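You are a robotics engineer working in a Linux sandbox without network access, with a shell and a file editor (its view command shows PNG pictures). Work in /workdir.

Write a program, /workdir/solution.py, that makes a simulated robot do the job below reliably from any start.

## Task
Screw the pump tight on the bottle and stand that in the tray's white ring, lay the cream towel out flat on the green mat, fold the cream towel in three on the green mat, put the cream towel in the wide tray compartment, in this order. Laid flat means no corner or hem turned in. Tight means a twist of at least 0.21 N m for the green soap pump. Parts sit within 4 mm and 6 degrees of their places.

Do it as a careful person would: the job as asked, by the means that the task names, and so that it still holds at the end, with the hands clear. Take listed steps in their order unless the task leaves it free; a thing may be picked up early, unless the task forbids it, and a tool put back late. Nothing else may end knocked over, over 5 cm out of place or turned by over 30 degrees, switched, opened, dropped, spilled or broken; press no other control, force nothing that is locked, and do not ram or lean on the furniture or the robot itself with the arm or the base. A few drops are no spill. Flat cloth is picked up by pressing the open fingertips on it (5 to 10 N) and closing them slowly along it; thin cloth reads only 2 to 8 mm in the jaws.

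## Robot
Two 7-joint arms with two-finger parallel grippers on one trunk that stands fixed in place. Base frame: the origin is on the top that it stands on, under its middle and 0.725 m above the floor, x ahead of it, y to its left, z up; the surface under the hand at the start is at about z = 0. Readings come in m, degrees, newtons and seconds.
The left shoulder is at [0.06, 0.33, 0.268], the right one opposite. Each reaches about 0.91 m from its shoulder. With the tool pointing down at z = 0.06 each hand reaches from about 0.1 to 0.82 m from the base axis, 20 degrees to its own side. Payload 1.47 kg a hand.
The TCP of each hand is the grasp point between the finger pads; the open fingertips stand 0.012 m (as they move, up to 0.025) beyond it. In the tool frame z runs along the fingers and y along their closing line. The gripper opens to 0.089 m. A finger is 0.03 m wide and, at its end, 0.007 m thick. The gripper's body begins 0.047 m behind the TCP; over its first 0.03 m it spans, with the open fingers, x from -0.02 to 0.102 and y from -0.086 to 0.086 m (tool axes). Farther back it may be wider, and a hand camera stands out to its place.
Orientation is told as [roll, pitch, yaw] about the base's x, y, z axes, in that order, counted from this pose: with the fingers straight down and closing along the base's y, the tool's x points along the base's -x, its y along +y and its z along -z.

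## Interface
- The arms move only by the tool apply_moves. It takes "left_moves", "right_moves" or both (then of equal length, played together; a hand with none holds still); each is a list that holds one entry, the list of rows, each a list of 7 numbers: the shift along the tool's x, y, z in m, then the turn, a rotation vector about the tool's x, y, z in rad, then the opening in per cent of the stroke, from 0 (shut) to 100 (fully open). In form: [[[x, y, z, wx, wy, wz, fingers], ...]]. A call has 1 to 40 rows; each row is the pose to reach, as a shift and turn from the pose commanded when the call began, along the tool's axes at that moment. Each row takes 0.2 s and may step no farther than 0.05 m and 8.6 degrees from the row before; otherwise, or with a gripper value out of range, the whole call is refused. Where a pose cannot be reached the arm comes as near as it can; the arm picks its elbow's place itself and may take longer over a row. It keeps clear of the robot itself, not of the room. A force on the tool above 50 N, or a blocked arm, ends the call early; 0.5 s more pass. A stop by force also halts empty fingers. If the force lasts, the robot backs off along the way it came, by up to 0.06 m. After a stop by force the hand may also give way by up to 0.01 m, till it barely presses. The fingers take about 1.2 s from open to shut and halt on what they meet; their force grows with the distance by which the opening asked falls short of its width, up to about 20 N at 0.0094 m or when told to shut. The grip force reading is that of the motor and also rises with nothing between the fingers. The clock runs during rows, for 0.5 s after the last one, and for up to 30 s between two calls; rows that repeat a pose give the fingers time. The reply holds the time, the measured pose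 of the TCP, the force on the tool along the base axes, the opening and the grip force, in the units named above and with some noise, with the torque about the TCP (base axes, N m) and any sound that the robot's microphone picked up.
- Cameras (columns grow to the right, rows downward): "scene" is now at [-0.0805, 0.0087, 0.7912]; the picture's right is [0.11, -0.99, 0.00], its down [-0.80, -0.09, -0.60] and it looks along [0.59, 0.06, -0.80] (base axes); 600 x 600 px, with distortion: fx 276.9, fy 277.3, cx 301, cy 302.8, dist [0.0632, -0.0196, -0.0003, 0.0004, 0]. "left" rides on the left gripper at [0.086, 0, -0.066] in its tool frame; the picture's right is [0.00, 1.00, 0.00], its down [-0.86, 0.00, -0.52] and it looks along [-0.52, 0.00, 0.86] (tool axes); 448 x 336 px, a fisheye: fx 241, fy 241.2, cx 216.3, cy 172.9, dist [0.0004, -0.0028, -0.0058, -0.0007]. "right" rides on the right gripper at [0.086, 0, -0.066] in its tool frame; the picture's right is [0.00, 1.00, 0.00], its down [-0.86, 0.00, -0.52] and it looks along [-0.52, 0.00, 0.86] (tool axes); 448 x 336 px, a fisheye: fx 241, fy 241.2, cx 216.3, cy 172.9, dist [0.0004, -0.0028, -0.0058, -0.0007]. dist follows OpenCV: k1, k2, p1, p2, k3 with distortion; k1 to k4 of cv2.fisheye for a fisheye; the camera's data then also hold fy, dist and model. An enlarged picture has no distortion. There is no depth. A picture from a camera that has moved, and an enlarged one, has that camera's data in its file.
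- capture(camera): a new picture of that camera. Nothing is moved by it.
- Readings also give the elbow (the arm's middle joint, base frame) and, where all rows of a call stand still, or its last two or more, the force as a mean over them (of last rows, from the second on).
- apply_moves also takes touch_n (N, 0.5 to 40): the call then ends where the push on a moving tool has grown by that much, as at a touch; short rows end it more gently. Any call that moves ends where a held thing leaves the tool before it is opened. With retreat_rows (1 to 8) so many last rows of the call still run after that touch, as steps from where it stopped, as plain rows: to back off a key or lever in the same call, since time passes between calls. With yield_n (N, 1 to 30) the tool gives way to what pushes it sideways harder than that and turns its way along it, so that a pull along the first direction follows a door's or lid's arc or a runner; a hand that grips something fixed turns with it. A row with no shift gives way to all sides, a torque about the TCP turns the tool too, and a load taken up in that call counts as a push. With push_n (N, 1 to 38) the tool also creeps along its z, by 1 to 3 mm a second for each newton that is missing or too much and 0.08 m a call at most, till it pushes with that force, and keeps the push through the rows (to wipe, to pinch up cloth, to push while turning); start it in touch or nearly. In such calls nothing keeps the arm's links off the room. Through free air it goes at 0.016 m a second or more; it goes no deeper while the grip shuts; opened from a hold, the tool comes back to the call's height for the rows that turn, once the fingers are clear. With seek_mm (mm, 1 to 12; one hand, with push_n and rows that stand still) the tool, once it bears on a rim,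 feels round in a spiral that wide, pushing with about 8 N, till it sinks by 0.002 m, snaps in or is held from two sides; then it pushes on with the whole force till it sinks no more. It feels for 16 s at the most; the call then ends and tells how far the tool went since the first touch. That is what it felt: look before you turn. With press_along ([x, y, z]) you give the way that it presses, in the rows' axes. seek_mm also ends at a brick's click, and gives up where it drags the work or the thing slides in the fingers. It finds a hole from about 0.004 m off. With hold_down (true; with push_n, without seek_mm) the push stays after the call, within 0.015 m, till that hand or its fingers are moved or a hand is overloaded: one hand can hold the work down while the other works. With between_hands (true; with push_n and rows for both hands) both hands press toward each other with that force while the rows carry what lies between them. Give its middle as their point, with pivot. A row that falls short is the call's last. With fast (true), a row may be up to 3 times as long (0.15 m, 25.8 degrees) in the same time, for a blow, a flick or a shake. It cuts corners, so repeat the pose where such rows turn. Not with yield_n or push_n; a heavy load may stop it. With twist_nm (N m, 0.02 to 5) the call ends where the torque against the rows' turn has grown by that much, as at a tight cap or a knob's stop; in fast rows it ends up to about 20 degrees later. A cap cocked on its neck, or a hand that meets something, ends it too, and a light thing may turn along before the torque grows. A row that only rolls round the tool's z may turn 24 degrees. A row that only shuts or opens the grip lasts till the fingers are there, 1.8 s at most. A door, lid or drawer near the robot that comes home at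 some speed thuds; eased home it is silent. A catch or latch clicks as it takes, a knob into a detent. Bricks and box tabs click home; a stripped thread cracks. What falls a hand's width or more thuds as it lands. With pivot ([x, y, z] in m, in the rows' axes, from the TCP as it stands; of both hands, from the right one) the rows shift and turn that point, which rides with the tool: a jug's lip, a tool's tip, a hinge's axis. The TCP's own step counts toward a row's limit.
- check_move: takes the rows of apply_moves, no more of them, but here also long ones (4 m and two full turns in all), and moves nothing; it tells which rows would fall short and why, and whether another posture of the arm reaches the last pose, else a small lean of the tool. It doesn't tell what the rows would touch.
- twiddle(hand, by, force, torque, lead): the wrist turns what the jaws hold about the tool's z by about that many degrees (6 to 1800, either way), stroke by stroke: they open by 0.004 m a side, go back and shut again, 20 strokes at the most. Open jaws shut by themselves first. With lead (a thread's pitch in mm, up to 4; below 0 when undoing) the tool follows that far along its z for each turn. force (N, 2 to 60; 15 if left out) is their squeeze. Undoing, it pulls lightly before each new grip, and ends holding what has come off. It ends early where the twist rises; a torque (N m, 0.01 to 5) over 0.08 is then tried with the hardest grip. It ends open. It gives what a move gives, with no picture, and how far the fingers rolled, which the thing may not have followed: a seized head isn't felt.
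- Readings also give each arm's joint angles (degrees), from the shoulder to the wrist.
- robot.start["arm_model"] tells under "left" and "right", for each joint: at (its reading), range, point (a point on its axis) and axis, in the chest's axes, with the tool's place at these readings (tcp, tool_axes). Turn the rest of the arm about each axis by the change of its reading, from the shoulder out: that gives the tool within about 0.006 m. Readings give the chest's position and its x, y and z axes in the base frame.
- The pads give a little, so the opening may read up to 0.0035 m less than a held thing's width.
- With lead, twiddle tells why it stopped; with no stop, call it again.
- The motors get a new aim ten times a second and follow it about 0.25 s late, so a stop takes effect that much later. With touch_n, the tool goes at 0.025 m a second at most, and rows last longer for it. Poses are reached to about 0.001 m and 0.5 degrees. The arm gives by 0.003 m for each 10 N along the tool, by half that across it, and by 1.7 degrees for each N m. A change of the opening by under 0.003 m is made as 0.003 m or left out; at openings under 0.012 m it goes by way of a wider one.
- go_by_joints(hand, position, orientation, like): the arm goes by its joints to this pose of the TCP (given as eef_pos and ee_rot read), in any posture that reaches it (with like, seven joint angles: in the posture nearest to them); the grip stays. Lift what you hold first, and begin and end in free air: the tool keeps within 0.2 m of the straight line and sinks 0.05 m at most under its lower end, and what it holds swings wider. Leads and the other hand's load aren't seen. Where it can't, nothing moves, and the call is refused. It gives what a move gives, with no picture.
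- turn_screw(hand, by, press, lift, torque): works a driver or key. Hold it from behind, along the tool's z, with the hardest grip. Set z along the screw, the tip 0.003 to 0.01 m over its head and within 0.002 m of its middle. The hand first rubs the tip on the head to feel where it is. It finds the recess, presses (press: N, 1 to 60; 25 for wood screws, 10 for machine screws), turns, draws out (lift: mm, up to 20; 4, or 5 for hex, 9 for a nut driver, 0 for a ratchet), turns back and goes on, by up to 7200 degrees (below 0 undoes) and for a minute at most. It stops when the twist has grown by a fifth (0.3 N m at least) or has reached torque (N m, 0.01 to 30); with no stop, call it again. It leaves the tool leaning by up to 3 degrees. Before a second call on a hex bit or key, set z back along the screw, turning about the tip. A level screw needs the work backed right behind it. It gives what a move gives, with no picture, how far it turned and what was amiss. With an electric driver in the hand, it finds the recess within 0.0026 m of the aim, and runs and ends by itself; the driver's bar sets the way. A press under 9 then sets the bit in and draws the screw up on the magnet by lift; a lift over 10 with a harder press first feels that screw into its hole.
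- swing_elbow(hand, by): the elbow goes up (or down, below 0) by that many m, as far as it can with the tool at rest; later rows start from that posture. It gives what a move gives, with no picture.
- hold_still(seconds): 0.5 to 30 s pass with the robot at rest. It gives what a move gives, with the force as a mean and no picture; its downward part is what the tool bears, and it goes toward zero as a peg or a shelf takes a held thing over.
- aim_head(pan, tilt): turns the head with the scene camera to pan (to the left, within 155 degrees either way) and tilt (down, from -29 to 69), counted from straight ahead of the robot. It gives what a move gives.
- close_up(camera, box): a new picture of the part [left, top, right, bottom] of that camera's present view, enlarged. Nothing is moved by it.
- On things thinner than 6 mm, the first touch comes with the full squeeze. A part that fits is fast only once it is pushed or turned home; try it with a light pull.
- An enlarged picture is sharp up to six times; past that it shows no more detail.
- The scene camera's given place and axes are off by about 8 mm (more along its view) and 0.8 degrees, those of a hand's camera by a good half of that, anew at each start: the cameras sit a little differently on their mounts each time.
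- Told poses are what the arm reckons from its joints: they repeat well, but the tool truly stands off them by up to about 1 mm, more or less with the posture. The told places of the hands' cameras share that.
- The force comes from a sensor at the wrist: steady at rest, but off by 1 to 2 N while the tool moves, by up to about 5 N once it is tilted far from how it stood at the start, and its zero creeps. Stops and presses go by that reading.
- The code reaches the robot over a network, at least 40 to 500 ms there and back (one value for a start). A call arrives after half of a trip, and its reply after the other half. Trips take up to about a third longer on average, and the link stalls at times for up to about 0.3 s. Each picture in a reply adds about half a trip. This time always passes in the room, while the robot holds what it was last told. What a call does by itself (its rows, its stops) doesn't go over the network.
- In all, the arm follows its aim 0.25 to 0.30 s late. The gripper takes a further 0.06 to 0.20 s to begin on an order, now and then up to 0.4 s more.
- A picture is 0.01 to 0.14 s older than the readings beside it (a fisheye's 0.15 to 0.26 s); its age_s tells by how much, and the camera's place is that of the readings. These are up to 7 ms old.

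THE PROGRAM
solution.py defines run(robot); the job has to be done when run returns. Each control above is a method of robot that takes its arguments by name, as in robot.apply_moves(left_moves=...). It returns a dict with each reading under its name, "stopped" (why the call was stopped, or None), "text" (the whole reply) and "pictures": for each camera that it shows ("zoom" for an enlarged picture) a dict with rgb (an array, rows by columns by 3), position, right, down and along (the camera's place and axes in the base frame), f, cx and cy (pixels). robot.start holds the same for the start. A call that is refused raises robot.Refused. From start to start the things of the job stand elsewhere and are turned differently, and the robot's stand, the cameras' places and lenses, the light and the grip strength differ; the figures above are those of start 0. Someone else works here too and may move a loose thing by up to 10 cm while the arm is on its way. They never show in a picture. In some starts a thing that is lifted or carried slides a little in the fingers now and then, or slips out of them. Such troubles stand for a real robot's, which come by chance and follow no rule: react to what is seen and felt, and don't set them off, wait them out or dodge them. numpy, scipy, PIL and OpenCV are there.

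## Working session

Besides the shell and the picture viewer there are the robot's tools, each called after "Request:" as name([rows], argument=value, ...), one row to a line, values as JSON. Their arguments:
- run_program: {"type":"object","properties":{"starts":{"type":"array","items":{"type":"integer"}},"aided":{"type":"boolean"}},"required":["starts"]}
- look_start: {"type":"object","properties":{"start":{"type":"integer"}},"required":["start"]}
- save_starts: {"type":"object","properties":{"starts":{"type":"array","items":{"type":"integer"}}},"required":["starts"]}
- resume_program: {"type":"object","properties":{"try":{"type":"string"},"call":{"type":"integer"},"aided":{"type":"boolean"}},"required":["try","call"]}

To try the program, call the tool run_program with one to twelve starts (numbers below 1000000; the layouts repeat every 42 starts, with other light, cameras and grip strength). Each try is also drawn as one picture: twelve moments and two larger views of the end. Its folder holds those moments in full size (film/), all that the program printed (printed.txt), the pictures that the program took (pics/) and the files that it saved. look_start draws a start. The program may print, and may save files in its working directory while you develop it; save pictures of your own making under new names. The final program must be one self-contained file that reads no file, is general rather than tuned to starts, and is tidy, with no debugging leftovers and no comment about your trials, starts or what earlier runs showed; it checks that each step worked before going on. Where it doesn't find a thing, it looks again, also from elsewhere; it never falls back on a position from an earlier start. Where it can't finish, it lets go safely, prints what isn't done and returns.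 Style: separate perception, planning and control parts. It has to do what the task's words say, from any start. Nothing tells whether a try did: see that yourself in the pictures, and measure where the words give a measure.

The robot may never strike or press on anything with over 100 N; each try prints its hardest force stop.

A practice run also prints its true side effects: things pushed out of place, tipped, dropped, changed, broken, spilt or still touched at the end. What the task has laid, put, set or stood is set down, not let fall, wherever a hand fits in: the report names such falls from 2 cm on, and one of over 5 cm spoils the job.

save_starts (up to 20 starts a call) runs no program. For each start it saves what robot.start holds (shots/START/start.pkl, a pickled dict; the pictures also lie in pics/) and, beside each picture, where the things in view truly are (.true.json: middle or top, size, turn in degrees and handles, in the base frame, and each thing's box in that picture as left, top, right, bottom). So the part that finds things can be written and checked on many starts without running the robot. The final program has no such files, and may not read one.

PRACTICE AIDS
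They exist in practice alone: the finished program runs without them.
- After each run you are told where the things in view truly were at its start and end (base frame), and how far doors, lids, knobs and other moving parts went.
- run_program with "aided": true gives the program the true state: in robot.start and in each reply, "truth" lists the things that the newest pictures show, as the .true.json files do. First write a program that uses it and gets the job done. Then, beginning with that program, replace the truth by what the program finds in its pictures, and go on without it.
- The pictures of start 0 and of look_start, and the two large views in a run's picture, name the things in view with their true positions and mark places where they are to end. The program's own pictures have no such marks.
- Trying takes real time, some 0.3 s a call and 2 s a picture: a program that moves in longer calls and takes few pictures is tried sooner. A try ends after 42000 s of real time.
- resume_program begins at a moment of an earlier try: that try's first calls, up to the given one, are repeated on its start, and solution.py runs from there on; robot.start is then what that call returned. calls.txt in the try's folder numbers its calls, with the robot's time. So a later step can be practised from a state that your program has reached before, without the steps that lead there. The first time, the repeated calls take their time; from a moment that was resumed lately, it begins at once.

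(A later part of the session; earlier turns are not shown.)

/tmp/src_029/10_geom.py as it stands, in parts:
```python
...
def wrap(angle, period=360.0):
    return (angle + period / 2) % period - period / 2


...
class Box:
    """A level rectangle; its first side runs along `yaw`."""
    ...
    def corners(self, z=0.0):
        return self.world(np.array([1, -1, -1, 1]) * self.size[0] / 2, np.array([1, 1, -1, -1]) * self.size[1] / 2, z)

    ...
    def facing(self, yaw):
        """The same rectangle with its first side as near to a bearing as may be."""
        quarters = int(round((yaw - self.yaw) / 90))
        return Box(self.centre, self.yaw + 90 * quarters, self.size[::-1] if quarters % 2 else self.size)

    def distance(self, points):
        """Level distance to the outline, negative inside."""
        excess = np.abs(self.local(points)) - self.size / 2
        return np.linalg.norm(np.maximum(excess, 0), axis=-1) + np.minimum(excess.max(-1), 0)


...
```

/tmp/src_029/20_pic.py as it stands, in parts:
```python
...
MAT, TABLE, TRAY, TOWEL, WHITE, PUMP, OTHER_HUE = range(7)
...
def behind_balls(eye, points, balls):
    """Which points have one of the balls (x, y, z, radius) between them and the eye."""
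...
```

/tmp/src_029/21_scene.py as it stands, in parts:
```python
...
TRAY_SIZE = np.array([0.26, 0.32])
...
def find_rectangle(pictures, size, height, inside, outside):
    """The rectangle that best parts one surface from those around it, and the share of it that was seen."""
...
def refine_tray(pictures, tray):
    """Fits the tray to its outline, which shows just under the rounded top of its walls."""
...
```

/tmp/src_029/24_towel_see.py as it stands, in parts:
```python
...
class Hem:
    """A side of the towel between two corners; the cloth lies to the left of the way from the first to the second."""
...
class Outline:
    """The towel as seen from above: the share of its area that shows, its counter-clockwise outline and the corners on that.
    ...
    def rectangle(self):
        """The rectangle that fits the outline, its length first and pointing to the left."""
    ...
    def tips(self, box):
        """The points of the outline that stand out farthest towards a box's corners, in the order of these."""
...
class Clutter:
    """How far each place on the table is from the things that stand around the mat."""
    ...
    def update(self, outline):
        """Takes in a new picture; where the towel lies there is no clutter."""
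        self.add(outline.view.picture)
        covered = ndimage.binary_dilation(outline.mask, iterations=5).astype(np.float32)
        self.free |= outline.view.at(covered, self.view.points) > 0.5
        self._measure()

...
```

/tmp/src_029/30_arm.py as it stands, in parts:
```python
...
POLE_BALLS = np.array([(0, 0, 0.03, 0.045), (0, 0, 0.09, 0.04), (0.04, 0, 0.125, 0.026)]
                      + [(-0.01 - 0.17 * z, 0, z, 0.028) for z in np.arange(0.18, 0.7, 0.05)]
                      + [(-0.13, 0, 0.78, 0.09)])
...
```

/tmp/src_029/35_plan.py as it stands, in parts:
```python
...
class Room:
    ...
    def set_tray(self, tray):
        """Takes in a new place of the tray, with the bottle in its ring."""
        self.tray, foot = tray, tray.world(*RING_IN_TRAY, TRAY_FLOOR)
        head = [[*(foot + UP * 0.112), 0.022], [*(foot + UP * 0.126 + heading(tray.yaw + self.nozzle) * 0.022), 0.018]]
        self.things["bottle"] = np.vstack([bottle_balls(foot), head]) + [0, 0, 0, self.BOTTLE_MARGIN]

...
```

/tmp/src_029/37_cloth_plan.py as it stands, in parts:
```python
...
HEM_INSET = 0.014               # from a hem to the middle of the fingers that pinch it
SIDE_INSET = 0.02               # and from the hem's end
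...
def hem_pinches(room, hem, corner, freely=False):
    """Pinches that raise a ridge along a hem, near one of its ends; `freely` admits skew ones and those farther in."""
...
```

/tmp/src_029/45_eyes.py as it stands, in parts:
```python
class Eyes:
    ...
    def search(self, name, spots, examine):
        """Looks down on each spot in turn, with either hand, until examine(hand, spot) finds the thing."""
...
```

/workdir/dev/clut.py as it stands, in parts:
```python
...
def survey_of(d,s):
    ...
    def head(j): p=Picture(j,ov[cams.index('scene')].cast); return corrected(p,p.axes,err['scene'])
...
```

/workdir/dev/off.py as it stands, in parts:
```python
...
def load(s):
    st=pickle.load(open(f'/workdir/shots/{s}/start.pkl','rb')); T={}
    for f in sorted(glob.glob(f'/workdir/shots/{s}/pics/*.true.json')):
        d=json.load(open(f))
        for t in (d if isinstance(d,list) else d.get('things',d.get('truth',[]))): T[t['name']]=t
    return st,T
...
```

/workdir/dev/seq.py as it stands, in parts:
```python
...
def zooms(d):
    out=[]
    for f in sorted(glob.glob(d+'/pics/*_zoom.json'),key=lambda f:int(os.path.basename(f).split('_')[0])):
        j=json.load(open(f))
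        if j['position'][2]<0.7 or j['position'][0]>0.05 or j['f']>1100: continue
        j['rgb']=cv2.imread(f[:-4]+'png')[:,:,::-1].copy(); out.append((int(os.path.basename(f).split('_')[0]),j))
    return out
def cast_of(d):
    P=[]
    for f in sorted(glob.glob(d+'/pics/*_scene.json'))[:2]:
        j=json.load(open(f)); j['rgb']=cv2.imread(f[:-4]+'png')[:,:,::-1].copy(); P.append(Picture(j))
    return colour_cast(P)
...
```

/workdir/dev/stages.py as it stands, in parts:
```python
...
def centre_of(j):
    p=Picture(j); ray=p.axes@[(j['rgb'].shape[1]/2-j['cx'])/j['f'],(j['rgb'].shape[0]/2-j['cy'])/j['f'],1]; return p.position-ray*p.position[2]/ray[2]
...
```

```bash
cd /workdir; ls runs/027_start293 | tr '\n' ' ' | cut -c1-1500; echo; cat dev/hooks.py | head -70; cat dev/stows.py | head -40
```

```text
c032.pkl c034.pkl c035.pkl c037.pkl c040.pkl c043.pkl c049.pkl c051.pkl c059.pkl c060.pkl c069.pkl c075.pkl c084.pkl c086.pkl c113.pkl c119.pkl c121.pkl c123.pkl c124.pkl c125.pkl c135.pkl c136.pkl c140.pkl c147.pkl c163.pkl c164.pkl c167.pkl c174.pkl c188.pkl c189.pkl c194.pkl c211.pkl c212.pkl c216.pkl c231.pkl c232.pkl c238.pkl c251.pkl c252.pkl c253.pkl c258.pkl c271.pkl c272.pkl c273.pkl c274.pkl c279.pkl c291.pkl c292.pkl c293.pkl c294.pkl c297.pkl c310.pkl c313.pkl c314.pkl c315.pkl c316.pkl calls.txt film film.png log.txt p003.pkl p003.png p007.pkl p007.png p009.pkl p009.png p012.pkl p012.png p015.pkl p015.png p018.pkl p018.png p022.pkl p022.png p025.pkl p025.png p028.pkl p028.png p032.pkl p032.png p034.pkl p034.png p035.pkl p035.png p037.pkl p037.png p040.pkl p040.png p043.pkl p043.png p049.pkl p049.png p051.pkl p051.png p059.pkl p059.png p060.pkl p060.png p069.pkl p069.png p075.pkl p075.png p084.pkl p084.png p086.pkl p086.png p113.pkl p113.png p119.pkl p119.png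 p121.pkl p121.png p123.pkl p123.png p124.pkl p124.png p125.pkl p125.png p135.pkl p135.png p136.pkl p136.png p140.pkl p140.png p147.pkl p147.png p163.pkl p163.png p164.pkl p164.png p167.pkl p167.png p174.pkl p174.png p188.pkl p188.png p189.pkl p189.png p194.pkl p194.png p211.pkl p211.png p212.pkl p212.png p216.pkl p216.png p231.pkl p231.png p232.pkl p232.png p238.pkl p238.png p251.pkl p251.png p252.pkl p252.png p253.pkl p253.png p258.pkl p258.png p271.pkl p271.png p272.pkl p272.png p273.pkl p273.png p274.pkl p

import pickle as _pk, time as _tm, traceback as _tb
np.set_printoptions(precision=4,suppress=True,linewidth=200)
_LOG=open('log.txt','w')
def log(*a): print(*a,file=_LOG,flush=True)
class Spy:
    def __init__(s,r):
        s._r=r; s.start=r.start; s.Refused=r.Refused; s.n=0; s.t0=_tm.time(); s.truth={}; s.last=r.start; s.keep=[]; s._note(r.start)
    def _note(s,r):
        for t in r.get('truth',[]): s.truth[t['name']]=t
    def __getattr__(s,name):
        f=getattr(s._r,name)
        def call(**k):
            s.n+=1
            try: r=f(**k)
            except s.Refused as e:
                log(f'#{s.n} {name} REFUSED {str(e)[:250]}'); raise
            s._note(r)
            if name in('capture','close_up'):
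                pic=r['pictures'][k['camera'] if name=='capture' else 'zoom']
                cv2.imwrite(f'p{s.n:03d}.png',pic['rgb'][:,:,::-1])
                _pk.dump(dict(pic=pic,camera=k['camera'],truth=dict(s.truth),reply={a:b for a,b in s.last.items() if a not in('pictures','text')}),open(f'p{s.n:03d}.pkl','wb'))
                log(f'#{s.n} {name} {k}')
            elif 'clock' in r:
                s.last=r
                hs=[h for h in HANDS if h+'_moves' in k or k.get('hand')==h] or HANDS
                o={a:b for a,b in k.items() if not a.endswith('_moves') and a not in('position','orientation','like','hand')}
                ex=[x[:170] for x in r['text'].split('\n') if not x.startswith(('left_','right_','clock','chest','head')) and 'joints allow' not in x]
                for h in hs:
                    log(f"#{s.n} {name[:5]} {o or ''} t={r['clock']}/{_tm.time()-s.t0:.0f} {h[0]} p={r[h+'_eef_pos']} r={r[h+'_ee_rot']} F={r[h+'_force']} T={r[h+'_wrist_torque']} g={r[h+'_finger_gap']}/{r[h+'_grasp_force']}".replace(', ',','))
                if ex: log('      >>',ex)
            else: log(f'#{s.n} {name}',r['text'][:250])
            return r
        return call
def tw(spy):
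    t=spy.truth.get('cream towel')
    if t: log('   towel',t['own_corners'],t['lies_open'],t['top_z'])
    return t
def tp(spy):
    for n in('green soap pump','ribbed bottle'):
        t=spy.truth.get(n)
        if t: log('   ',n,t['centre'],'yaw',t['yaw'],'tilt',t['tilt'],{k:v for k,v in t.items() if k not in('name','centre','yaw','tilt','size','foot_top_z','box')})
def true_room(spy):
    room=Room(); T=spy.truth
    room.mat=Box(T['green mat']['top'],T['green mat']['yaw'],T['green mat']['size'])
    t=T['washstand tray']; room.tray=Box(t['centre'],t['yaw'],t['size'][:2])
    if 'ribbed bottle' in T:
        c=T['ribbed bottle']['centre']; room.things['bottle']=np.array([[c[0],c[1],z,r] for z,r in((0.025,0.028),(0.055,0.028),(0.085,0.018))])
    return room
# stows.py run out starts... : every look at the folded packet
import sys,re
exec(open('/workdir/dev/off.py').read())
T=[]
for s in sys.argv[3:]:
    d=f'/workdir/runs/{sys.argv[1]}_start{s}'; txt=open(d+'/log.txt').read()
    for n in [int(l.split()[1]) for l in txt.split('\n') if l.startswith('LOOK') and ('folds=2' in l)]:
        D=pickle.load(open(f'{d}/c{n+1:03d}.pkl','rb')); p=Picture(D['pic'],D['cast']); t=D['truth'].get('cream towel'); size=320
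        c=at_height(t['centre'],0) if t else p.position+p.axes[:,2]*(-p.position[2]/p.axes[2,2])
        v=TopView(p,c,0.19,0.38/size,0.02); im=np.ascontiguousarray(np.clip(v.colours*190/np.percentile(v.colours,93),0,255).astype(np.uint8)[::-1,::-1,::-1][:size,:size])
        for k,q in enumerate(np.array(t['own_corners']) if t else []):
            u=(q[:2]-c[:2])/0.38*size; cv2.circle(im,(int(size/2-u[1]),int(size/2-u[0])),2,[(0,0,255),(0,255,0),(255,0,0),(0,255,255)][k],-1)
        cv2.putText(im,f"{s}#{n}"+(f" {t['lies_open']} top {t['top_z']}" if t else ''),(2,12),0,0.45,(255,255,255),1); T.append(im)
while len(T)%6: T.append(0*T[0])
cv2.imwrite(sys.argv[2],np.vstack([np.hstack(T[i:i+6]) for i in range(0,len(T),6)]))
```

```bash
cd /workdir; cat dev/tmock.py; cat dev/tm.sh; cat dev/clut.py | head -50
```

```text
# dry run of the towel job on the kinematic mock: tmock.py seed start...
exec(open('/workdir/dev/mock.py').read())
import time,warnings; warnings.filterwarnings('ignore')
def dry(s,seed):
    m,rig,eyes,cl,T=setup(s); room=rig.planner.room; rng=np.random.default_rng(s+1000*seed)
    room.clutter=c=Clutter(room.mat,room.tray,eyes.overviews); c.free|=eyes.hidden(eyes.overviews[0],'scene')(c.view.points); 
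    for t_ in T.values():
        if 'module' in t_['name'] or 'board' in t_['name'] or 'guard' in t_['name']: c.free&=Box(t_['centre'],t_['yaw'],t_['size'][:2]).distance(c.view.points)>-0.003
    c._measure(); c.update=lambda o:None
    G={}
    def ft(*a): room.set_tray(G.pop('g',room.tray))
    eyes.follow_tray=ft; st0=cl.slide_tray
    def slide(goal):
        G['g']=goal; n=m.n; r=st0(goal); out.append(f'slide{r} {goal.yaw-t0.yaw:.0f}'); return r
    cl.slide_tray=slide
    h=Box(T['cream towel']['centre'],rng.uniform(0,360),[1,1])
    eyes.poly=h.world(np.array([0.14,0.06,0.0,-0.07,-0.1,-0.1,-0.07,0,0.06]),np.array([0,0.08,0.1,0.08,0.03,-0.03,-0.08,-0.1,-0.08]))
    out=[]; jit=lambda b:Box(b.centre+rng.normal(0,0.006,3),b.yaw+rng.normal(0,2),b.size)
    lay0,carry0,fold0=cl.lay,cl.carry,cl.fold; S=dict(n=0)
    def lay(l,plans,st):
        lay0(l,plans,st); b=jit(l.site); sg=np.sign(l.onward@b.across)
        if st==DIAGONAL_SPAN:
            eyes.poly=b.world(np.array([0.23,0.11,0,-0.11,-0.23]),sg*np.array([0.11,-0.10,-0.032,-0.10,0.11])); k=rng.choice([0,4]); eyes.seam=(eyes.poly[2],0.2*eyes.poly[2]+0.8*eyes.poly[k]); out.append(f'M{l.site.yaw:.0f} sw{min(99,room.clutter.distance(Box(l.start,l.site.yaw,[l.span+0.04,0]).grid(31,1)).min()*1000):.0f}')
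        else:
            eyes.seam=None; S['n']+=1; eyes.poly=b.corners(); k=''
            if S['n']==1:
                i=rng.integers(4); P=b.corners(); eyes.poly=np.vstack([P[:i],P[i]+unit(P[i-1]-P[i])*0.05,P[i]+unit(P[(i+1)%4]-P[i])*0.05,P[i+1:]])
            else: k=f" off{room.mat.distance(l.site.corners()).max()*1000:.0f} tr{room.tray.distance(l.site.grid(30,30)).min()*1000:.0f} cl{room.clutter.distance(l.site.grid(30,30)).min()*1000:.0f}"
            out.append(f"{'L' if l.site.size[0]>0.3 else 's'}({l.first_yaw:.0f}>{l.first_yaw+l.swivel:.0f} m{plans['left'].merit:.1f}{k} sw{min(99,room.clutter.distance(Box(l.start,l.site.yaw,[l.span+0.04,0]).grid(31,1)).min()*1000):.0f})")
    def carry(scripts,**k):
        carry0(scripts,**k)
        if len(scripts)==1 and k.get('step')==0.02 and k.get('smooth') and job.folds==0:
            (hd,(a,b)),=scripts.items(); u=unit(at_height(b[0]-a[0],0)); t=Box(a[0]-u*0.04,bearing(u),[1,1])
            eyes.poly=t.world(np.array([0,0.08,0.25,0.25,0.08]),np.array([0,-0.08,-0.03,0.03,0.08])); eyes.seam=None; out.append('trail-'+hd[0])
    def fold(boxes,flap,below):
        b=fold0(boxes,flap,below)
        if b: eyes.poly=Box(b.world(-flap/2,0),b.yaw,[b.size[0]-flap,b.size[1]]).corners()
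        out.append(f'fold{b.yaw%360:.0f}' if b else 'NOFOLD'); return b
    stow0=cl.stow
    pin0=cl.pinch
    def pin(ps,push=8):
        if push==10: S['p']=list(ps.values())[0]
        pin0(ps,push)
    cl.pinch=pin
    def stow(p,**k):
        r=stow0(p,**k); l=p.local(S['p'].point) if r else [0,0]; out.append(f'in{(p.size[0]/2-abs(l[0]))*1000:.0f}/{l[1]*1000:.0f}'); c=compartment(room.tray); eyes.poly=Box(c.centre,c.yaw,p.size).corners(); out.append('stow'); return r
    cl.stow=stow
    cl.lay,cl.carry,cl.fold=lay,carry,fold; job=Laundry(cl); worst=0; rig.tolerance=0.012
    try:
        t0=room.tray; c0=Sites(room,0.025).best(TOWEL_SIZE)[0][0]; t=time.time(); job.prepare(); out.append(f'prep{time.time()-t:.0f}s c{c0:.1f}')
        if room.tray is not t0: out.append(f'SLID{(room.tray.centre-t0.centre)[:2].round(3)} c{Sites(room,0.025).best(TOWEL_SIZE)[0][0]:.1f}')
        for i in range(12):
            t=time.time()
            try: job.step(); done=job.stowed
            except Mishap as e: out.append(f'MISHAP({str(e)[-12:]} {m.short[-1:]})'); cl.free_hands(); done=False
            worst=max(worst,time.time()-t)
            if done: out.append('stowed'); break
        else: out.append('UNFINISHED')
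    except Failure as e: out.append(f'FAIL {e}')
    print(s,f't={m.t:.0f} cpu={worst:.1f}',' '.join(out),flush=True)
if __name__=='__main__':
    for s in sys.argv[2:]: dry(int(s),int(sys.argv[1]))
#!/bin/bash
# tm.sh seed starts... : dry runs on two cores
export OMP_NUM_THREADS=1 OPENBLAS_NUM_THREADS=1; cd /workdir; seed=$1; shift; a=(); b=(); i=0
for s in "$@"; do if ((i%2)); then a+=($s); else b+=($s); fi; ((i++)); done
python3 dev/tmock.py $seed "${a[@]}" > /tmp/a.txt 2>&1 & python3 dev/tmock.py $seed "${b[@]}" > /tmp/b.txt 2>&1; wait; cat /tmp/a.txt /tmp/b.txt | sort -n | cut -c1-330
# clut.py run out starts...: rebuilds the survey from a try's pictures and draws the clutter map
import sys,re
src_=open('/workdir/dev/seq.py').read(); exec(src_[:src_.index("if __name__")])
def survey_of(d,s):
    f0=f'/tmp/surv_{os.path.basename(d)}.pkl'; room=true_room(load(s%42)[1])
    if not os.path.exists(f0):
        shots=[]
        for f in sorted(glob.glob(d+'/pics/*.json'),key=lambda f:int(os.path.basename(f).split('_')[0])):
            cam=os.path.basename(f)[:-5].split('_')[1]
            if cam=='zoom': break
            j=json.load(open(f)); j['rgb']=cv2.imread(f[:-4]+'png')[:,:,::-1].copy(); shots.append((cam,Picture(j).axes,Picture(j)))
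        casts={c:colour_cast([p for k,_,p in shots if k==c]) for c in MOUNT_ERROR}
        shots=[(c,m,Picture(p.data,casts[c])) for c,m,p in shots]
        mat,err=calibrate(shots,room.mat); ov=[corrected(p,m,err[c]) for c,m,p in shots]
        tray=refine_tray(ov,room.tray)
        pickle.dump(((mat.centre,mat.yaw,mat.size),(tray.centre,tray.yaw,tray.size),[(p.data,p.cast) for p in ov],err,[c for c,_,_ in shots]),open(f0,'wb'))
    m,t,ov,err,cams=pickle.load(open(f0,'rb')); room.mat,room.tray=Box(*m),Box(*t); ov=[Picture(*p) for p in ov]
    def head(j): p=Picture(j,ov[cams.index('scene')].cast); return corrected(p,p.axes,err['scene'])
    return room,ov,head,cams
if __name__=='__main__':
    T=[]
    for a in sys.argv[2:]:
        run,s=a.split(':'); d=f'/workdir/runs/{run}_start{s}'; room,ov,head,cams=survey_of(d,int(s))
        C=Clutter(room.mat,room.tray,ov); n,j=zooms(d)[0]; p=head(j)
        C.update(Outline(p,room.mat.centre,0.004,lambda P:behind_balls(p.position,P,(POLE_BALLS+[0,0,0,0.012])[:-2]),lambda P:room.mat.distance(P)<0.02))
        sc=[q for q,c in zip(ov,cams) if c=='scene'][-1]; v=TopView(sc,room.mat.centre,0.42,0.00225); im=np.clip(v.colours*200/np.percentile(v.colours,96),0,255).astype(np.uint8)[:,:,::-1].copy()
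        F=C.distance(v.points); m=(F<0).astype(np.uint8); im[m!=cv2.erode(m,np.ones((3,3),np.uint8))]=(0,0,255)
        im=im[::-1,::-1].copy(); cv2.putText(im,a,(2,12),0,0.5,(0,255,255),1); T.append(im)
    cols=4; T+=[np.zeros_like(T[0])]*(-len(T)%cols)
    cv2.imwrite(sys.argv[1],np.vstack([np.hstack(T[i:i+cols]) for i in range(0,len(T),cols)]))
```

```bash
cd /workdir; python3 - <<'E'
import glob,re
for r in ('022','024','025','026','027'):
  for d in sorted(glob.glob(f'/workdir/runs/{r}_start*')):
    try: L=open(d+'/log.txt').read().split('\n')
    except: continue
    for i,l in enumerate(L):
        if "'push_n': 10" in l and 'press_along' in l:
            rows=[x for x in L[i:i+16] if x.startswith('#') and ' g=' in x][:7]
            g=[re.search(r' g=([\d.]+)/([\d.]+)',x).groups() for x in rows]
            z=[re.search(r'p=\[[^,]+,[^,]+,([^\]]+)\]',x).group(1) for x in rows]
            print(d[-12:],rows[0].split()[0],' '.join(f"{float(a)*1000:.1f}@{float(zz)*1000:.0f}" for (a,b),zz in zip(g,z)))
E
```

```text
/022_start46 #244 11.6@32 8.8@34 8.1@436 7.5@297 7.5@46 48.8@45 48.8@146
025_start126 #270 16.0@32 15.1@35 14.8@337 7.9@292 8.5@46 48.4@46 48.4@145
025_start127 #239 9.0@33 7.4@38 7.0@433 7.0@294 7.0@47 49.1@47 48.8@143
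025_start128 #246 15.2@31 14.0@35 12.8@337 12.8@289 13.2@46 49.2@46 49.2@145
025_start131 #509 12.4@32 11.6@36 11.2@343 7.2@291 7.2@46 48.4@45 48.4@146
025_start136 #315 17.1@32 16.0@36 15.7@313 15.1@265 15.7@47 48.7@46 48.7@146
025_start137 #240 12.0@34 11.6@36 11.2@438 10.8@300 10.0@45 48.8@45 48.8@145
025_start137 #258 11.6@39 10.0@44 10.0@416 9.6@275 10.0@47 48.8@46 48.8@146
025_start143 #304 14.0@31 12.7@36 11.6@345 8.9@296 8.9@45 48.9@45 48.9@145
025_start145 #252 7.9@36 7.2@38 7.2@432 6.8@293 6.8@47 48.4@46 48.4@144
025_start153 #308 10.0@34 8.4@38 8.0@431 8.0@292 8.4@46 48.8@46 48.8@144
025_start153 #324 10.0@39 8.8@42 8.4@416 8.0@278 8.4@46 48.4@46 48.4@144
025_start154 #246 15.2@32 14.0@35 13.2@429 13.2@291 13.6@47 48.8@47 48.4@143
025_start162 #377 13.5@34 12.5@37 11.7@418 10.9@280 10.9@46 48.9@45 48.9@146
025_start167 #286 14.5@31 13.7@35 13.7@403 12.8@265 12.8@46 48.7@46 48.7@146
026_start215 #349 9.4@32 7.6@36 7.6@339 7.6@288 7.6@46 49.0@44 49.0@145
026_start220 #305 12.0@34 11.2@38 10.8@348 10.4@294 10.4@43 48.4@42 48.4@142
026_start221 #279 10.3@34 9.9@37 9.5@438 6.5@301 7.2@45 49.0@46 49.0@143
026_start221 #297 15.6@37 12.2@42 12.2@394 11.8@254 11.8@46 48.6@46 48.6@145
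026_start222 #298 13.5@32 12.7@37 12.5@338 12.5@282 12.5@38 49.5@38 49.3@136
026_start225 #241 13.3@34 11.8@36 11.5@345 8.5@294 8.5@44 48.5@43 48.5@142
026_start225 #257 14.1@37 13.3@40 12.9@414 12.6@278 12.9@43 48.8@42 48.8@143
026_start227 #312 12.7@32 12.4@36 12.4@342 11.9@292 11.9@44 48.9@43 49.1@145
026_start229 #294 14.8@31 13.7@35 11.8@432 9.6@294 10.0@47 48.8@46 48.8@145
026_start229 #310 14.1@37 13.3@40 12.6@321 11.5@272 11.5@43 48.8@43 48.8@143
026_start234 #294 13.6@31 11.9@35 11.2@436 10.5@296 10.5@46 48.3@46 48.3@145
026_start237 #273 8.6@32 7.9@37 7.6@344 6.8@292 6.8@43 49.0@42 49.0@143
026_start237 #289 10.8@38 9.4@42 8.3@329 7.9@281 8.3@43 48.2@43 48.2@142
026_start237 #305 11.9@38 11.2@40 10.1@335 10.1@284 10.1@42 49.3@43 49.0@142
026_start240 #279 14.3@33 12.8@37 11.7@338 10.3@291 11.7@46 48.8@47 49.3@143
026_start251 #376 13.6@34 13.2@38 12.8@437 12.0@295 12.0@45 49.2@47 48.8@137
027_start252 #310 14.0@31 12.9@34 11.5@335 10.8@337 11.5@45 49.2@46 49.2@143
027_start253 #248 14.4@31 13.1@36 12.5@437 10.2@437 10.2@62 10.2@43 48.3@42
027_start257 #386 10.5@32 9.9@36 9.5@345 9.5@345 9.5@46 48.3@46 48.3@146
027_start258 #276 13.6@31 13.2@34 12.4@343 12.0@343 12.0@46 49.2@46 48.8@140
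027_start263 #240 12.2@34 12.2@37 11.5@437 7.7@437 7.7@69 8.0@45 48.3@45
027_start269 #301 16.5@32 14.0@37 12.0@329 12.0@328 12.5@46 49.3@47 49.3@144
027_start277 #290 10.4@32 8.8@35 8.0@343 8.0@344 8.3@45 48.5@46 48.5@143
027_start279 #314 10.9@32 7.7@36 7.0@434 7.0@435 6.7@63 7.0@46 48.6@45
027_start284 #237 13.7@33 13.2@35 13.2@348 11.5@349 11.5@46 48.7@45 48.7@146
027_start288 #257 13.3@33 11.8@37 11.5@326 10.7@327 11.1@47 49.2@45 49.2@146
027_start293 #282 11.2@33 10.5@37 9.9@422 8.5@416 8.5@52 8.5@45 48.3@48
027_start293 #300 13.6@38 12.9@40 11.2@403 10.9@406 10.9@47 11.2@43 49.3@42
```

```bash
cd /workdir; python3 - <<'E'
import glob,re,collections
G=[]
for r in ('026','027'):
  for d in sorted(glob.glob(f'/workdir/runs/{r}_start*')):
    L=open(d+'/log.txt').read().split('\n')
    for i,l in enumerate(L):
        if "'push_n': 8" in l and 'press_along' in l and ' g=' in l:
            h=l.split(' p=')[0][-1]
            rows=[x for x in L[i+1:i+12] if x.startswith('#') and ' g=' in x and x.split(' p=')[0][-1]==h and 'push_n' not in x][:2]
            G.append([float(re.search(r' g=([\d.]+)/',x).group(1))*1000 for x in rows])
import numpy as np
G=np.array([g for g in G if len(g)==2]); 
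for k in (0,1): print(sorted(collections.Counter(np.round(G[:,k]*2)/2).items()))
E
grep -n "push_n': 10" -B3 -A12 runs/027_start293/log.txt | cut -c1-230 | tail -20
```

```text
[(np.float64(0.5), 1), (np.float64(2.5), 2), (np.float64(3.0), 4), (np.float64(3.5), 7), (np.float64(4.0), 53), (np.float64(4.5), 107), (np.float64(5.0), 46), (np.float64(5.5), 2), (np.float64(6.0), 9), (np.float64(6.5), 25), (np.float64(7.0), 14), (np.float64(7.5), 9), (np.float64(8.0), 8), (np.float64(8.5), 1), (np.float64(9.0), 5), (np.float64(10.5), 1), (np.float64(11.0), 2), (np.float64(11.5), 1), (np.float64(12.0), 1), (np.float64(12.5), 3)]
[(np.float64(2.5), 2), (np.float64(3.0), 6), (np.float64(3.5), 17), (np.float64(4.0), 55), (np.float64(4.5), 108), (np.float64(5.0), 37), (np.float64(6.0), 13), (np.float64(6.5), 25), (np.float64(7.0), 12), (np.float64(7.5), 9), (np.float64(8.0), 4), (np.float64(8.5), 2), (np.float64(9.0), 2), (np.float64(10.0), 1), (np.float64(10.5), 2), (np.float64(12.0), 1), (np.float64(12.5), 2), (np.float64(44.5), 3)]
461-#291 close_up {'camera': 'scene', 'box': [257, 199, 311, 253]}
462-#292 close_up {'camera': 'scene', 'box': [169, 117, 365, 313]}
463-LOOK 292 Outline(area=0.34,['Corner([ 0.5366 -0.0892],in=55,ang=90,f=1.0)', 'Corner([ 0.6878 -0.0574],in=159,ang=100,f=0.7)', 'Corner([0.6573 0.1025],in=176,ang=157,f=3.2)', 'Corner([0.6534 0.182 ],in=-127,ang=84,f=1.0)', 'Cor
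--
472-#298 apply  t=733.2/4604 l p=[0.5802,0.146,0.0597] r=[8.1,-0.1,-173.6] F=[0.2,0.1,0.8] T=[-0.03,0.04,0.0] g=0.0697/0.1
473-#299 apply {'touch_n': 3} t=736.0/4625 l p=[0.5809,0.1457,0.0304] r=[8.1,-0.1,-173.7] F=[-0.5,0.5,2.3] T=[-0.1,0.03,-0.03] g=0.07/0.7
474-      >> ["stopped in row 10 (left hand): the force on the tool changed by as much as was asked; the commanded pose now lies on the row's line, as far along as the tool got"]
475:#300 apply {'push_n': 10,'press_along': [0.001745328365898309,-0.14090101733278854,0.9900221498246794]} t=740.3/4685 l p=[0.5824,0.1375,0.0376] r=[9.0,1.0,-174.4] F=[1.1,-8.1,11.6] T=[-0.46,-0.02,-0.02] g=0.0136/26.8
476-#301 apply  t=741.4/4708 l p=[0.5814,0.1415,0.0402] r=[8.4,0.5,-174.1] F=[1.1,-4.3,5.0] T=[-0.22,-0.02,-0.01] g=0.0129/24.7
477-#302 apply  t=747.8/4800 l p=[0.5933,0.0435,0.4026] r=[7.2,-0.3,-173.2] F=[-0.3,0.4,0.0] T=[-0.05,-0.03,-0.02] g=0.0112/20.3
478-#303 apply  t=752.3/4852 l p=[0.5583,-0.0805,0.4065] r=[24.9,-0.1,174.0] F=[0.1,0.6,0.0] T=[0.02,0.04,0.08] g=0.0109/19.6
479-#304 apply  t=761.1/4973 l p=[0.5823,0.1299,0.0467] r=[25.5,0.3,174.0] F=[0.1,-0.9,1.4] T=[-0.03,0.04,0.04] g=0.0109/19.7
480-#305 apply  t=762.2/4990 l p=[0.583,0.1416,0.0431] r=[25.2,-0.2,173.6] F=[0.2,-1.0,2.2] T=[-0.1,0.02,0.04] g=0.0112/19.9
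481-#306 apply  t=763.9/5011 l p=[0.5826,0.1422,0.0423] r=[25.0,-0.2,173.9] F=[0.0,0.3,0.7] T=[-0.02,0.0,0.01] g=0.0493/0.0
482-#307 apply  t=766.0/5029 l p=[0.5825,0.1409,0.1423] r=[24.9,-0.1,173.9] F=[0.2,0.6,0.5] T=[-0.07,0.03,0.0] g=0.0493/0.0
483-LEAVE stow True
484-#308 go_by  t=768.9/5035 l p=[0.4967,0.3298,0.7397] r=[0.9,72.0,-179.2] F=[0.2,0.5,0.8] T=[-0.02,0.16,-0.03] g=0.0493/0.1
485-#309 go_by  t=770.7/5041 l p=[0.4955,0.3299,0.7407] r=[0.9,72.0,-179.2] F=[0.4,0.4,0.8] T=[-0.02,0.16,-0.01] g=0.0493/0.1
486-#310 close_up {'camera': 'scene', 'box': [257, 199, 311, 253]}
487-#311 go_by  t=772.3/5047 l p=[0.4956,0.3299,0.7406] r=[0.9,72.0,-179.2] F=[0.4,0.4,0.9] T=[-0.02,0.18,-0.01] g=0.0493/0.1
```

```bash
cd /workdir; cat > dev/depths.py <<'E'
# depths.py run:start...: how deep the fold pinches had to be on the last flat view
import sys
src_=open('/workdir/dev/stages.py').read(); exec(src_[:src_.index("rows=[]")].replace("import sys\n",""))
for a in sys.argv[1:]:
    run,s=a.split(':'); s=int(s); d=f'/workdir/runs/{run}_start{s}'; room,ov,head,cams=survey_of(d,s); Z=zooms(d)
    room.clutter=Clutter(room.mat,room.tray,ov)
    f=sorted(glob.glob(d+'/pics/*_scene.json'),key=lambda f:int(os.path.basename(f).split('_')[0]))[-1]
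    j=json.load(open(f)); j['rgb']=cv2.imread(f[:-4]+'png')[:,:,::-1].copy(); P=[head(j)]
    tray,seen=find_rectangle(P,TRAY_SIZE,0.012,TRAY,[MAT,TABLE]); tray=refine_tray(P,Box(tray.centre,room.tray.yaw+wrap(tray.yaw-room.tray.yaw,180),TRAY_SIZE))
    if np.linalg.norm(tray.corners()-room.tray.corners(),axis=1).max()>0.01: room.set_tray(tray)
    L=[]
    for n,j in Z:
        if np.linalg.norm(centre_of(j)-room.mat.centre)>0.2: continue
        p=head(j); o=Outline(p,room.mat.centre,0.004,lambda P:behind_balls(p.position,P,(POLE_BALLS+[0,0,0,0.012])[:-2]),lambda P:room.mat.distance(P)<0.02)
        if o.share>0.1: room.clutter.update(o)
        if o.share>0.93: L.append((n,o))
    groups=[]
    for n,o in L:
        if groups and (o.mask^groups[-1][1].mask).sum()*o.view.cell**2<0.008: continue
        groups.append((n,o))
    n,o=groups[-1]; b=o.rectangle(); out=[]
    for box in (b,b.facing(b.yaw+180)):
        t=o.tips(box); hem=Hem(t[3],t[0],False); r=[]
        for c in hem.corners:
            ps=hem_pinches(room,hem,c)
            r.append('none' if not ps else f"{((c.point-ps[0].point)@hem.outward-HEM_INSET)*1000:.0f}/{(abs((c.point-ps[0].point)@hem.along)-SIDE_INSET)*1000:.0f}")
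        out.append(f"[{box.yaw%360:.0f}: {' '.join(r)} tr{room.tray.distance(np.linspace(t[3].point,t[0].point,20)).min()*1000:.0f}]")
    print(a,s%42,n,*out,flush=True)
E
export OMP_NUM_THREADS=1 OPENBLAS_NUM_THREADS=1
(timeout 400 python3 dev/depths.py $(ls runs | grep ^029 | sed 's/_start/:/') > /tmp/d1.txt 2>&1 &  timeout 400 python3 dev/depths.py $(ls runs | grep ^030 | sed 's/_start/:/') > /tmp/d2.txt 2>&1; wait); cat /tmp/d1.txt /tmp/d2.txt
```

```text
029:340 4 277 [90: 0/0 0/0 tr426] [270: -0/-0 0/0 tr36]
029:344 8 229 [90: 0/0 -0/-0 tr445] [270: 0/0 -0/-0 tr34]
029:346 10 294 [90: 0/-0 0/0 tr21] [270: 0/-0 0/0 tr151]
029:348 12 315 [1: 0/0 -0/0 tr150] [181: 0/-0 -0/0 tr86]
029:350 14 233 [0: 0/-0 0/0 tr103] [180: 0/0 0/0 tr234]
029:351 15 347 [90: 0/-0 -0/-0 tr226] [270: -0/-0 -0/-0 tr52]
029:356 20 258 [1: -0/0 -0/0 tr141] [181: 0/0 0/-0 tr142]
029:359 23 470 [89: -0/-0 -0/-0 tr161] [269: 0/0 0/-0 tr22]
029:360 24 465 [90: 0/0 0/0 tr260] [270: -0/0 0/0 tr34]
029:365 29 236 [2: -0/-0 0/0 tr163] [182: -0/0 -0/0 tr151]
029:369 33 263 [176: 0/0 0/0 tr287] [356: -0/20 -0/-0 tr23]
029:376 40 334 [179: 0/0 0/0 tr242] [359: -0/-0 -0/-0 tr48]
030:383 5 285 [89: 0/-0 0/-0 tr203] [269: 0/-0 0/0 tr27]
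030:389 11 271 [90: 0/-0 0/-0 tr96] [270: -0/0 0/-0 tr98]
030:395 17 291 [84: 0/0 -0/-0 tr181] [264: -0/0 0/-0 tr27]
030:396 18 253 [1: 0/0 0/0 tr110] [181: -0/0 0/-0 tr212]
030:397 19 262 [87: 0/-0 -0/0 tr198] [267: 0/-0 -0/-0 tr8]
030:404 26 313 [105: 0/0 0/0 tr421] [285: 10/0 25/0 tr8]
030:405 27 263 [91: 0/0 -0/0 tr169] [271: -0/0 -0/40 tr-19]
030:409 31 334 [0: 0/0 -0/0 tr64] [180: 0/0 0/0 tr254]
030:412 34 233 [0: -0/-0 -0/0 tr47] [180: 0/0 -0/0 tr207]
030:414 36 378 [94: 0/0 -0/-0 tr184] [274: -0/-0 -0/0 tr76]
030:417 39 295 [1: 0/-0 -0/-0 tr109] [181: 0/0 0/0 tr57]
030:419 41 243 [90: 0/-0 0/-0 tr61] [270: -0/0 -0/-0 tr135]
```

```bash
cd /workdir; grep -n "^[A-Z_]* = " src/21_scene.py src/22_pump_see.py src/35_plan.py src/36_pump_plan.py | cut -c1-150; cat src/35_plan.py | sed -n 1,181p; cat dev/sub.py
```

```text
src/21_scene.py:3:MAT_SIZE = np.array([0.5, 0.4])
src/21_scene.py:4:TRAY_SIZE = np.array([0.26, 0.32])
src/21_scene.py:5:TRAY_HEIGHT = 0.02
src/21_scene.py:6:TRAY_FLOOR = 0.005
src/21_scene.py:7:TRAY_WALL = 0.007
src/21_scene.py:8:MOUNT_ERROR = {"scene": (0.008, 0.014), "left": (0.0045, 0.008), "right": (0.0045, 0.008)}
src/21_scene.py:9:ARM_ERROR = (0.0005, 0.001)
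src/22_pump_see.py:9:PUMP_PARTS = [(np.vstack([hoop(*h) for h in part]), green) for part, green in (
src/22_pump_see.py:15:PUMP_GREEN_MIDDLE = np.array([0.003, 0.0, 0.013])
src/22_pump_see.py:17:IN_HAND_SPREAD = (0.0006, 0.004, 0.004, 5, 0.5, 8)
src/22_pump_see.py:18:LYING_SPREAD = (0.005, 0.0005, 0.005, 1, 8, 12)
src/22_pump_see.py:19:STANDING_SPREAD = (0.005, 0.005, 0.002, 1, 1, 20)
src/22_pump_see.py:20:UPRIGHT_SPREAD = (0.005, 0.005, 0.005, 1, 1, 20)
src/22_pump_see.py:21:ASKEW_SPREAD = (0.005, 0.004, 0.005, 6, 8, 15)
src/22_pump_see.py:22:COLLAR_RADIUS = 0.0145
src/22_pump_see.py:23:BOTTLE_RADIUS = 0.025
src/22_pump_see.py:24:NECK_HEIGHT = 0.091
src/22_pump_see.py:26:NECK_CIRCLES = [(0.011, 0.0022, NECK_HEIGHT), (0.013, 0.003, 0.0745)]
src/22_pump_see.py:27:BOTTLE_CIRCLES = NECK_CIRCLES + [(0.0205, 0.005, 0.004)]
src/22_pump_see.py:28:RING_CIRCLE = (0.029, 0.0045, 0.007)
src/22_pump_see.py:29:RING_IN_TRAY = np.array([-0.0925, -0.0695])
src/22_pump_see.py:30:DIVIDER_IN_TRAY = -0.0575
src/22_pump_see.py:31:COMPARTMENT_IN_TRAY = np.array([0.035, 0.0])
src/22_pump_see.py:32:COMPARTMENT_SIZE = np.array([0.178, 0.306])
src/36_pump_plan.py:3:COLLAR_ON_RIM = 0.0985          # heights of the collar's middle over the floor that the bottle stands on
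src/36_pump_plan.py:4:COLLAR_ON_THREAD = 0.092
src/36_pump_plan.py:5:COLLAR_SEATED = 0.088
src/36_pump_plan.py:6:COLLAR_IN_SIGHT = 0.2
src/36_pump_plan.py:7:SIDE_GRIP_LEAN = 20.0
src/36_pump_plan.py:8:GRIP_ABOVE_COLLAR = 0.016
src/36_pump_plan.py:9:BODY_BELOW_COLLAR = 0.056
src/36_pump_plan.py:10:THREAD_PITCH = 0.004
# ---------------------------------------------------------------- planning: motions

class Room:
    """Where the arms may go: low over the known work area only, and clear of the things in it."""

    SAFE_HEIGHT = 0.36
    LOW_HEIGHT = 0.05
    BOTTLE_MARGIN = 0.008

    def __init__(self):
        self.mat = self.tray = self.clutter = None
        self.things, self.misses = {}, []
        self.nozzle = 0.0           # the bearing of the pump's nozzle in the tray, once the bottle stands in the ring

    def set_tray(self, tray):
        """Takes in a new place of the tray, with the bottle in its ring."""
        self.tray, foot = tray, tray.world(*RING_IN_TRAY, TRAY_FLOOR)
        head = [[*(foot + UP * 0.112), 0.022], [*(foot + UP * 0.126 + heading(tray.yaw + self.nozzle) * 0.022), 0.018]]
        self.things["bottle"] = np.vstack([bottle_balls(foot), head]) + [0, 0, 0, self.BOTTLE_MARGIN]

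    def floor(self, point):
        """The point on the tray's floor or on the table that lies under a point."""
        return at_height(point, TRAY_FLOOR if self.tray.distance(point) < 0 else 0.0)

    def gap(self, balls, ignore=()):
        centres, radii = balls[:, 4:], BALL_RADII[4:]
        x, y, z = centres[..., 0], centres[..., 1], centres[..., 2] - radii
        within = np.minimum(0.62 - np.abs(y) - radii, 0.95 - x - radii)
        low = np.minimum(np.minimum(0.43 - x - radii, x - radii + 0.17), z - self.LOW_HEIGHT)
        if self.mat is not None:
            off = self.mat.distance(centres)
            low = np.maximum(low, np.maximum(0.06 - off, np.minimum(0.11 - off - radii, z - self.LOW_HEIGHT)))
        if self.tray is not None:
            near = 0.33 - self.tray.distance(centres) - radii
            low = np.maximum(low, near)
            if abs(self.tray.centre[1]) > 0.25:
                within = np.where(y * self.tray.centre[1] > 0, np.maximum(within, near), within)
        gaps = [within.min(1), np.maximum(low, z - self.SAFE_HEIGHT).min(1)]
        if self.tray is not None:
            gaps.append(np.maximum(self.tray.distance(centres) - radii, z - 0.015)[:, :-2].min(1))
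        if self.clutter is not None:
            gaps.append(np.maximum(self.clutter.distance(centres) - radii, z - 0.04).min(1))
        for name, thing in self.things.items():
            if name not in ignore:
                gaps.append(ball_gaps(centres, radii, thing[:, :3], thing[:, 3]))
        return np.min(gaps, axis=0)


class Plan:
    """One chosen way through a script: its number, its poses and the joints along them; `stops` ties these together."""

    def __init__(self, index, poses, joints, merit, counts):
        self.index, self.poses, self.joints, self.merit = index, poses, joints, merit
        self.stops = np.cumsum([0] + counts)


class Planner:
    """Chooses among scripts (lists of tool poses) by rehearsing them on the model of the arms."""

    def __init__(self, start, room):
        self.arms = {hand: Arm(start, hand) for hand in HANDS}
        self.room, self.refused = room, {hand: np.zeros((0, 7)) for hand in HANDS}

    def bar(self, hand, posture):
        """Notes a posture that the robot would not go to or go on from, so that plans avoid it."""
        self.refused[hand] = np.vstack([self.refused[hand], posture])

    @staticmethod
    def _counts(*script_sets):
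        return [max(steps_between(s[i], s[i + 1], 0.07, 16.0) for scripts in script_sets for s in scripts)
                for i in range(len(script_sets[0][0]) - 1)]

    def _rehearse(self, hand, scripts, counts, now, from_here, costs, ignore, other):
        """Feasible runs of the scripts, best first: script numbers, joints, balls and merits."""
        arm = self.arms[hand]
        paths = [s[:1] + [pose for a, b, n in zip(s, s[1:], counts) for pose in interpolate(a, b, n)] for s in scripts]
        positions = np.array([[pose[0] for pose in path] for path in paths])
        axes = np.array([[pose[1] for pose in path] for path in paths])
        if from_here:
            q, owner = np.tile(now, (len(scripts), 1)), np.arange(len(scripts))
        else:
            q, owner = arm.postures(positions[:, 0], axes[:, 0])
        other_balls = None if other is None else self.arms[OTHER[hand]].balls(other[None])[0]
        joints, balls = np.zeros((len(q), 0, 7)), np.zeros((len(q), 0, len(BALL_RADII), 3))
        ease = np.tile([1.0, 1.0], (len(q), 1))
        for k in range(positions.shape[1]):
            if not len(q):
                break
            q, miss = arm.solve(q, positions[owner, k], axes[owner, k], 4 if k else 8)
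            b = arm.balls(q)
            gap = np.minimum(arm.clearance(b), self.room.gap(b, ignore))
            if other_balls is not None:
                gap = np.minimum(gap, ball_gaps(b, BALL_RADII, other_balls, KEPT_RADII))
            if k or not from_here:
                ease = np.minimum(ease, np.stack([gap, arm.room_in_joints(q)], 1))
            keep = (miss < 0.004) & (ease[:, 0] > 0) & (ease[:, 1] > 0.01)
            joints, balls = np.concatenate([joints, q[:, None]], 1)[keep], np.concatenate([balls, b[:, None]], 1)[keep]
            q, owner, ease = q[keep], owner[keep], ease[keep]
        if not len(q):
            return owner, joints, balls, np.zeros(0)
        merit = (40 * np.minimum(ease[:, 0], 0.035) + 3 * np.minimum(ease[:, 1], 0.35) + 25 * np.minimum(ease[:, 1] - 0.1, 0)
                 + 4 * np.minimum(balls[:, :, FIRST_ELBOW_BALL, 2].min(1), 0.52)
                 - 0.12 * np.linalg.norm(joints[:, 0] - now, axis=1) - np.asarray(costs)[owner])
        merit -= 4 * np.sum(np.abs(joints[:, :1, :6] - self.refused[hand][:, :6]).max(-1) < 0.4, axis=1)
        order = np.argsort(-merit)
        return owner[order], joints[order], balls[order], merit[order]

    def one(self, hand, scripts, now, costs=None, from_here=False, ignore=()):
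        """Plans for one hand, best first, while the other arm stays where it is."""
        costs = np.zeros(len(scripts)) if costs is None else costs
        counts = self._counts(scripts)
        owner, joints, _, merit = self._rehearse(hand, scripts, counts, now[hand], from_here, costs, ignore, now[OTHER[hand]])
        return [Plan(int(i), scripts[i], q, m, counts) for i, q, m in zip(owner, joints, merit)]

    def both(self, scripts, now, costs=None, from_here=(), ignore=()):
        """The best pair of plans for both hands moving together, or None."""
        counts = self._counts(*scripts.values())
        runs = {}
        for hand in HANDS:
            cost = np.zeros(len(scripts[hand])) if costs is None else costs[hand]
            run = self._rehearse(hand, scripts[hand], counts, now[hand], hand in from_here, cost, ignore, None)
            if not len(run[0]):
                return None
            spread = np.argsort([np.sum(run[0][:i] == script) for i, script in enumerate(run[0])], kind="stable")
            runs[hand] = [part[spread[:36]] for part in run]
        left, right = runs["left"], runs["right"]
        first = FIRST_ELBOW_BALL
        outer = slice(first, None)
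        gaps = np.array([ball_gaps(b[None, :, outer], BALL_RADII[outer], right[2][:, :, outer], BALL_RADII[outer]).min(1)
                         for b in left[2]])
        for hand, shape in (("left", (-1, 1)), ("right", (1, -1))):
            base = runs[OTHER[hand]][2][0, 0, :first]
            gaps = np.minimum(gaps, ball_gaps(runs[hand][2], BALL_RADII, base, KEPT_RADII[:first]).min(1).reshape(shape))
        merit = np.where(gaps > 0.008, left[3][:, None] + right[3][None, :] + 60 * np.minimum(gaps, 0.04), -np.inf)
        best = np.unravel_index(np.argmax(merit), merit.shape)
        if not np.isfinite(merit[best]):
            return None
        return {hand: Plan(int(runs[hand][0][i]), scripts[hand][runs[hand][0][i]], runs[hand][1][i], merit[best], counts)
                for hand, i in zip(HANDS, best)}

    def swing_gap(self, hand, start, goal, other, ignore=(), laden=False):
        """Smallest gap on the way when all joints go evenly from one posture to another; a laden hand has to stay high."""
        arm, way = self.arms[hand], np.linspace(start, goal, 24)
        balls, heights = arm.balls(way[1:-1]), arm.forward(way)[0][:, 2]
        other_balls = self.arms[OTHER[hand]].balls(other[None])[0]
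        return min(arm.clearance(balls).min(), self.room.gap(balls, ignore).min(),
                   ball_gaps(balls, BALL_RADII, other_balls, BALL_RADII).min(),
                   heights.min() - min(heights[[0, -1]].min() - 0.035, 0.14) if laden else np.inf)

    def route(self, hand, goal, now, ignore=(), detour=False, laden=False):
        """Postures that lead to the goal posture: straight if that is clear, else by a higher way, else none."""
        arm, start, other = self.arms[hand], now[hand], now[OTHER[hand]]
        if not detour and self.swing_gap(hand, start, goal, other, ignore, laden) > 0.012:
            return [goal]
        ends = np.array([start, goal])
        tcp, axes = arm.forward(ends)[:2]
        raised, _ = arm.solve(ends, np.column_stack([tcp[:, :2], np.maximum(tcp[:, 2] + 0.05, 0.36)]), axes, 12)
        raised = np.where(arm.room_in_joints(raised)[:, None] > 0, raised, ends)
        rests = [np.r_[READY_POSTURE[:6], roll] for roll in (0.0, np.clip(start[6], -2, 2), np.clip(goal[6], -2, 2))]
        routes = [] if detour else [[], [raised[0]], [raised[1]], [raised[0], raised[1]]]
        routes += [[rest] for rest in rests] + [[raised[0], rest, raised[1]] for rest in rests]
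        gaps = np.array([min(self.swing_gap(hand, a, b, other, ignore, laden) for a, b in zip([start] + stops, stops + [goal]))
                         for stops in routes])
        best = np.argmax(np.minimum(gaps, 0.015) - 0.001 * np.array([len(stops) for stops in routes]))
        return routes[best] + [goal] if gaps[best] > min(0.0, self.swing_gap(hand, start, start, other, ignore)) - 0.003 else []

    def legs(self, hand, start, goal):
        """Postures on the even way from one to another, so many that the tool goes fairly straight between them."""
        for count in range(1, 6):
            way = self.arms[hand].forward(np.linspace(start, goal, 8 * count + 1))[0]
            parts = [way[8 * k:8 * k + 9] for k in range(count)]
            if all(np.linalg.norm(part - np.linspace(part[0], part[-1], 9), axis=1).max() < 0.16
                   and part[:, 2].min() > part[[0, -1], 2].min() - 0.035 for part in parts):
                break
        return np.linspace(start, goal, count + 1)[1:]

    def reachable(self, hand, plans, now):
        """The best of the plans to whose beginning there is a route, or None."""
        return next((plan for plan in plans[:1] + plans[1:24:4] if self.route(hand, plan.joints[0], now)), None)


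def sub(f,a,b):
    f='/workdir/src/'+f; s=open(f).read(); assert s.count(a)==1,(f,s.count(a),a); open(f,'w').write(s.replace(a,b))
def between(f,a,b,new):
    f='/workdir/src/'+f; s=open(f).read(); i=s.index(a); j=s.index(b,i) if b else len(s); open(f,'w').write(s[:i]+new+s[j:])
```

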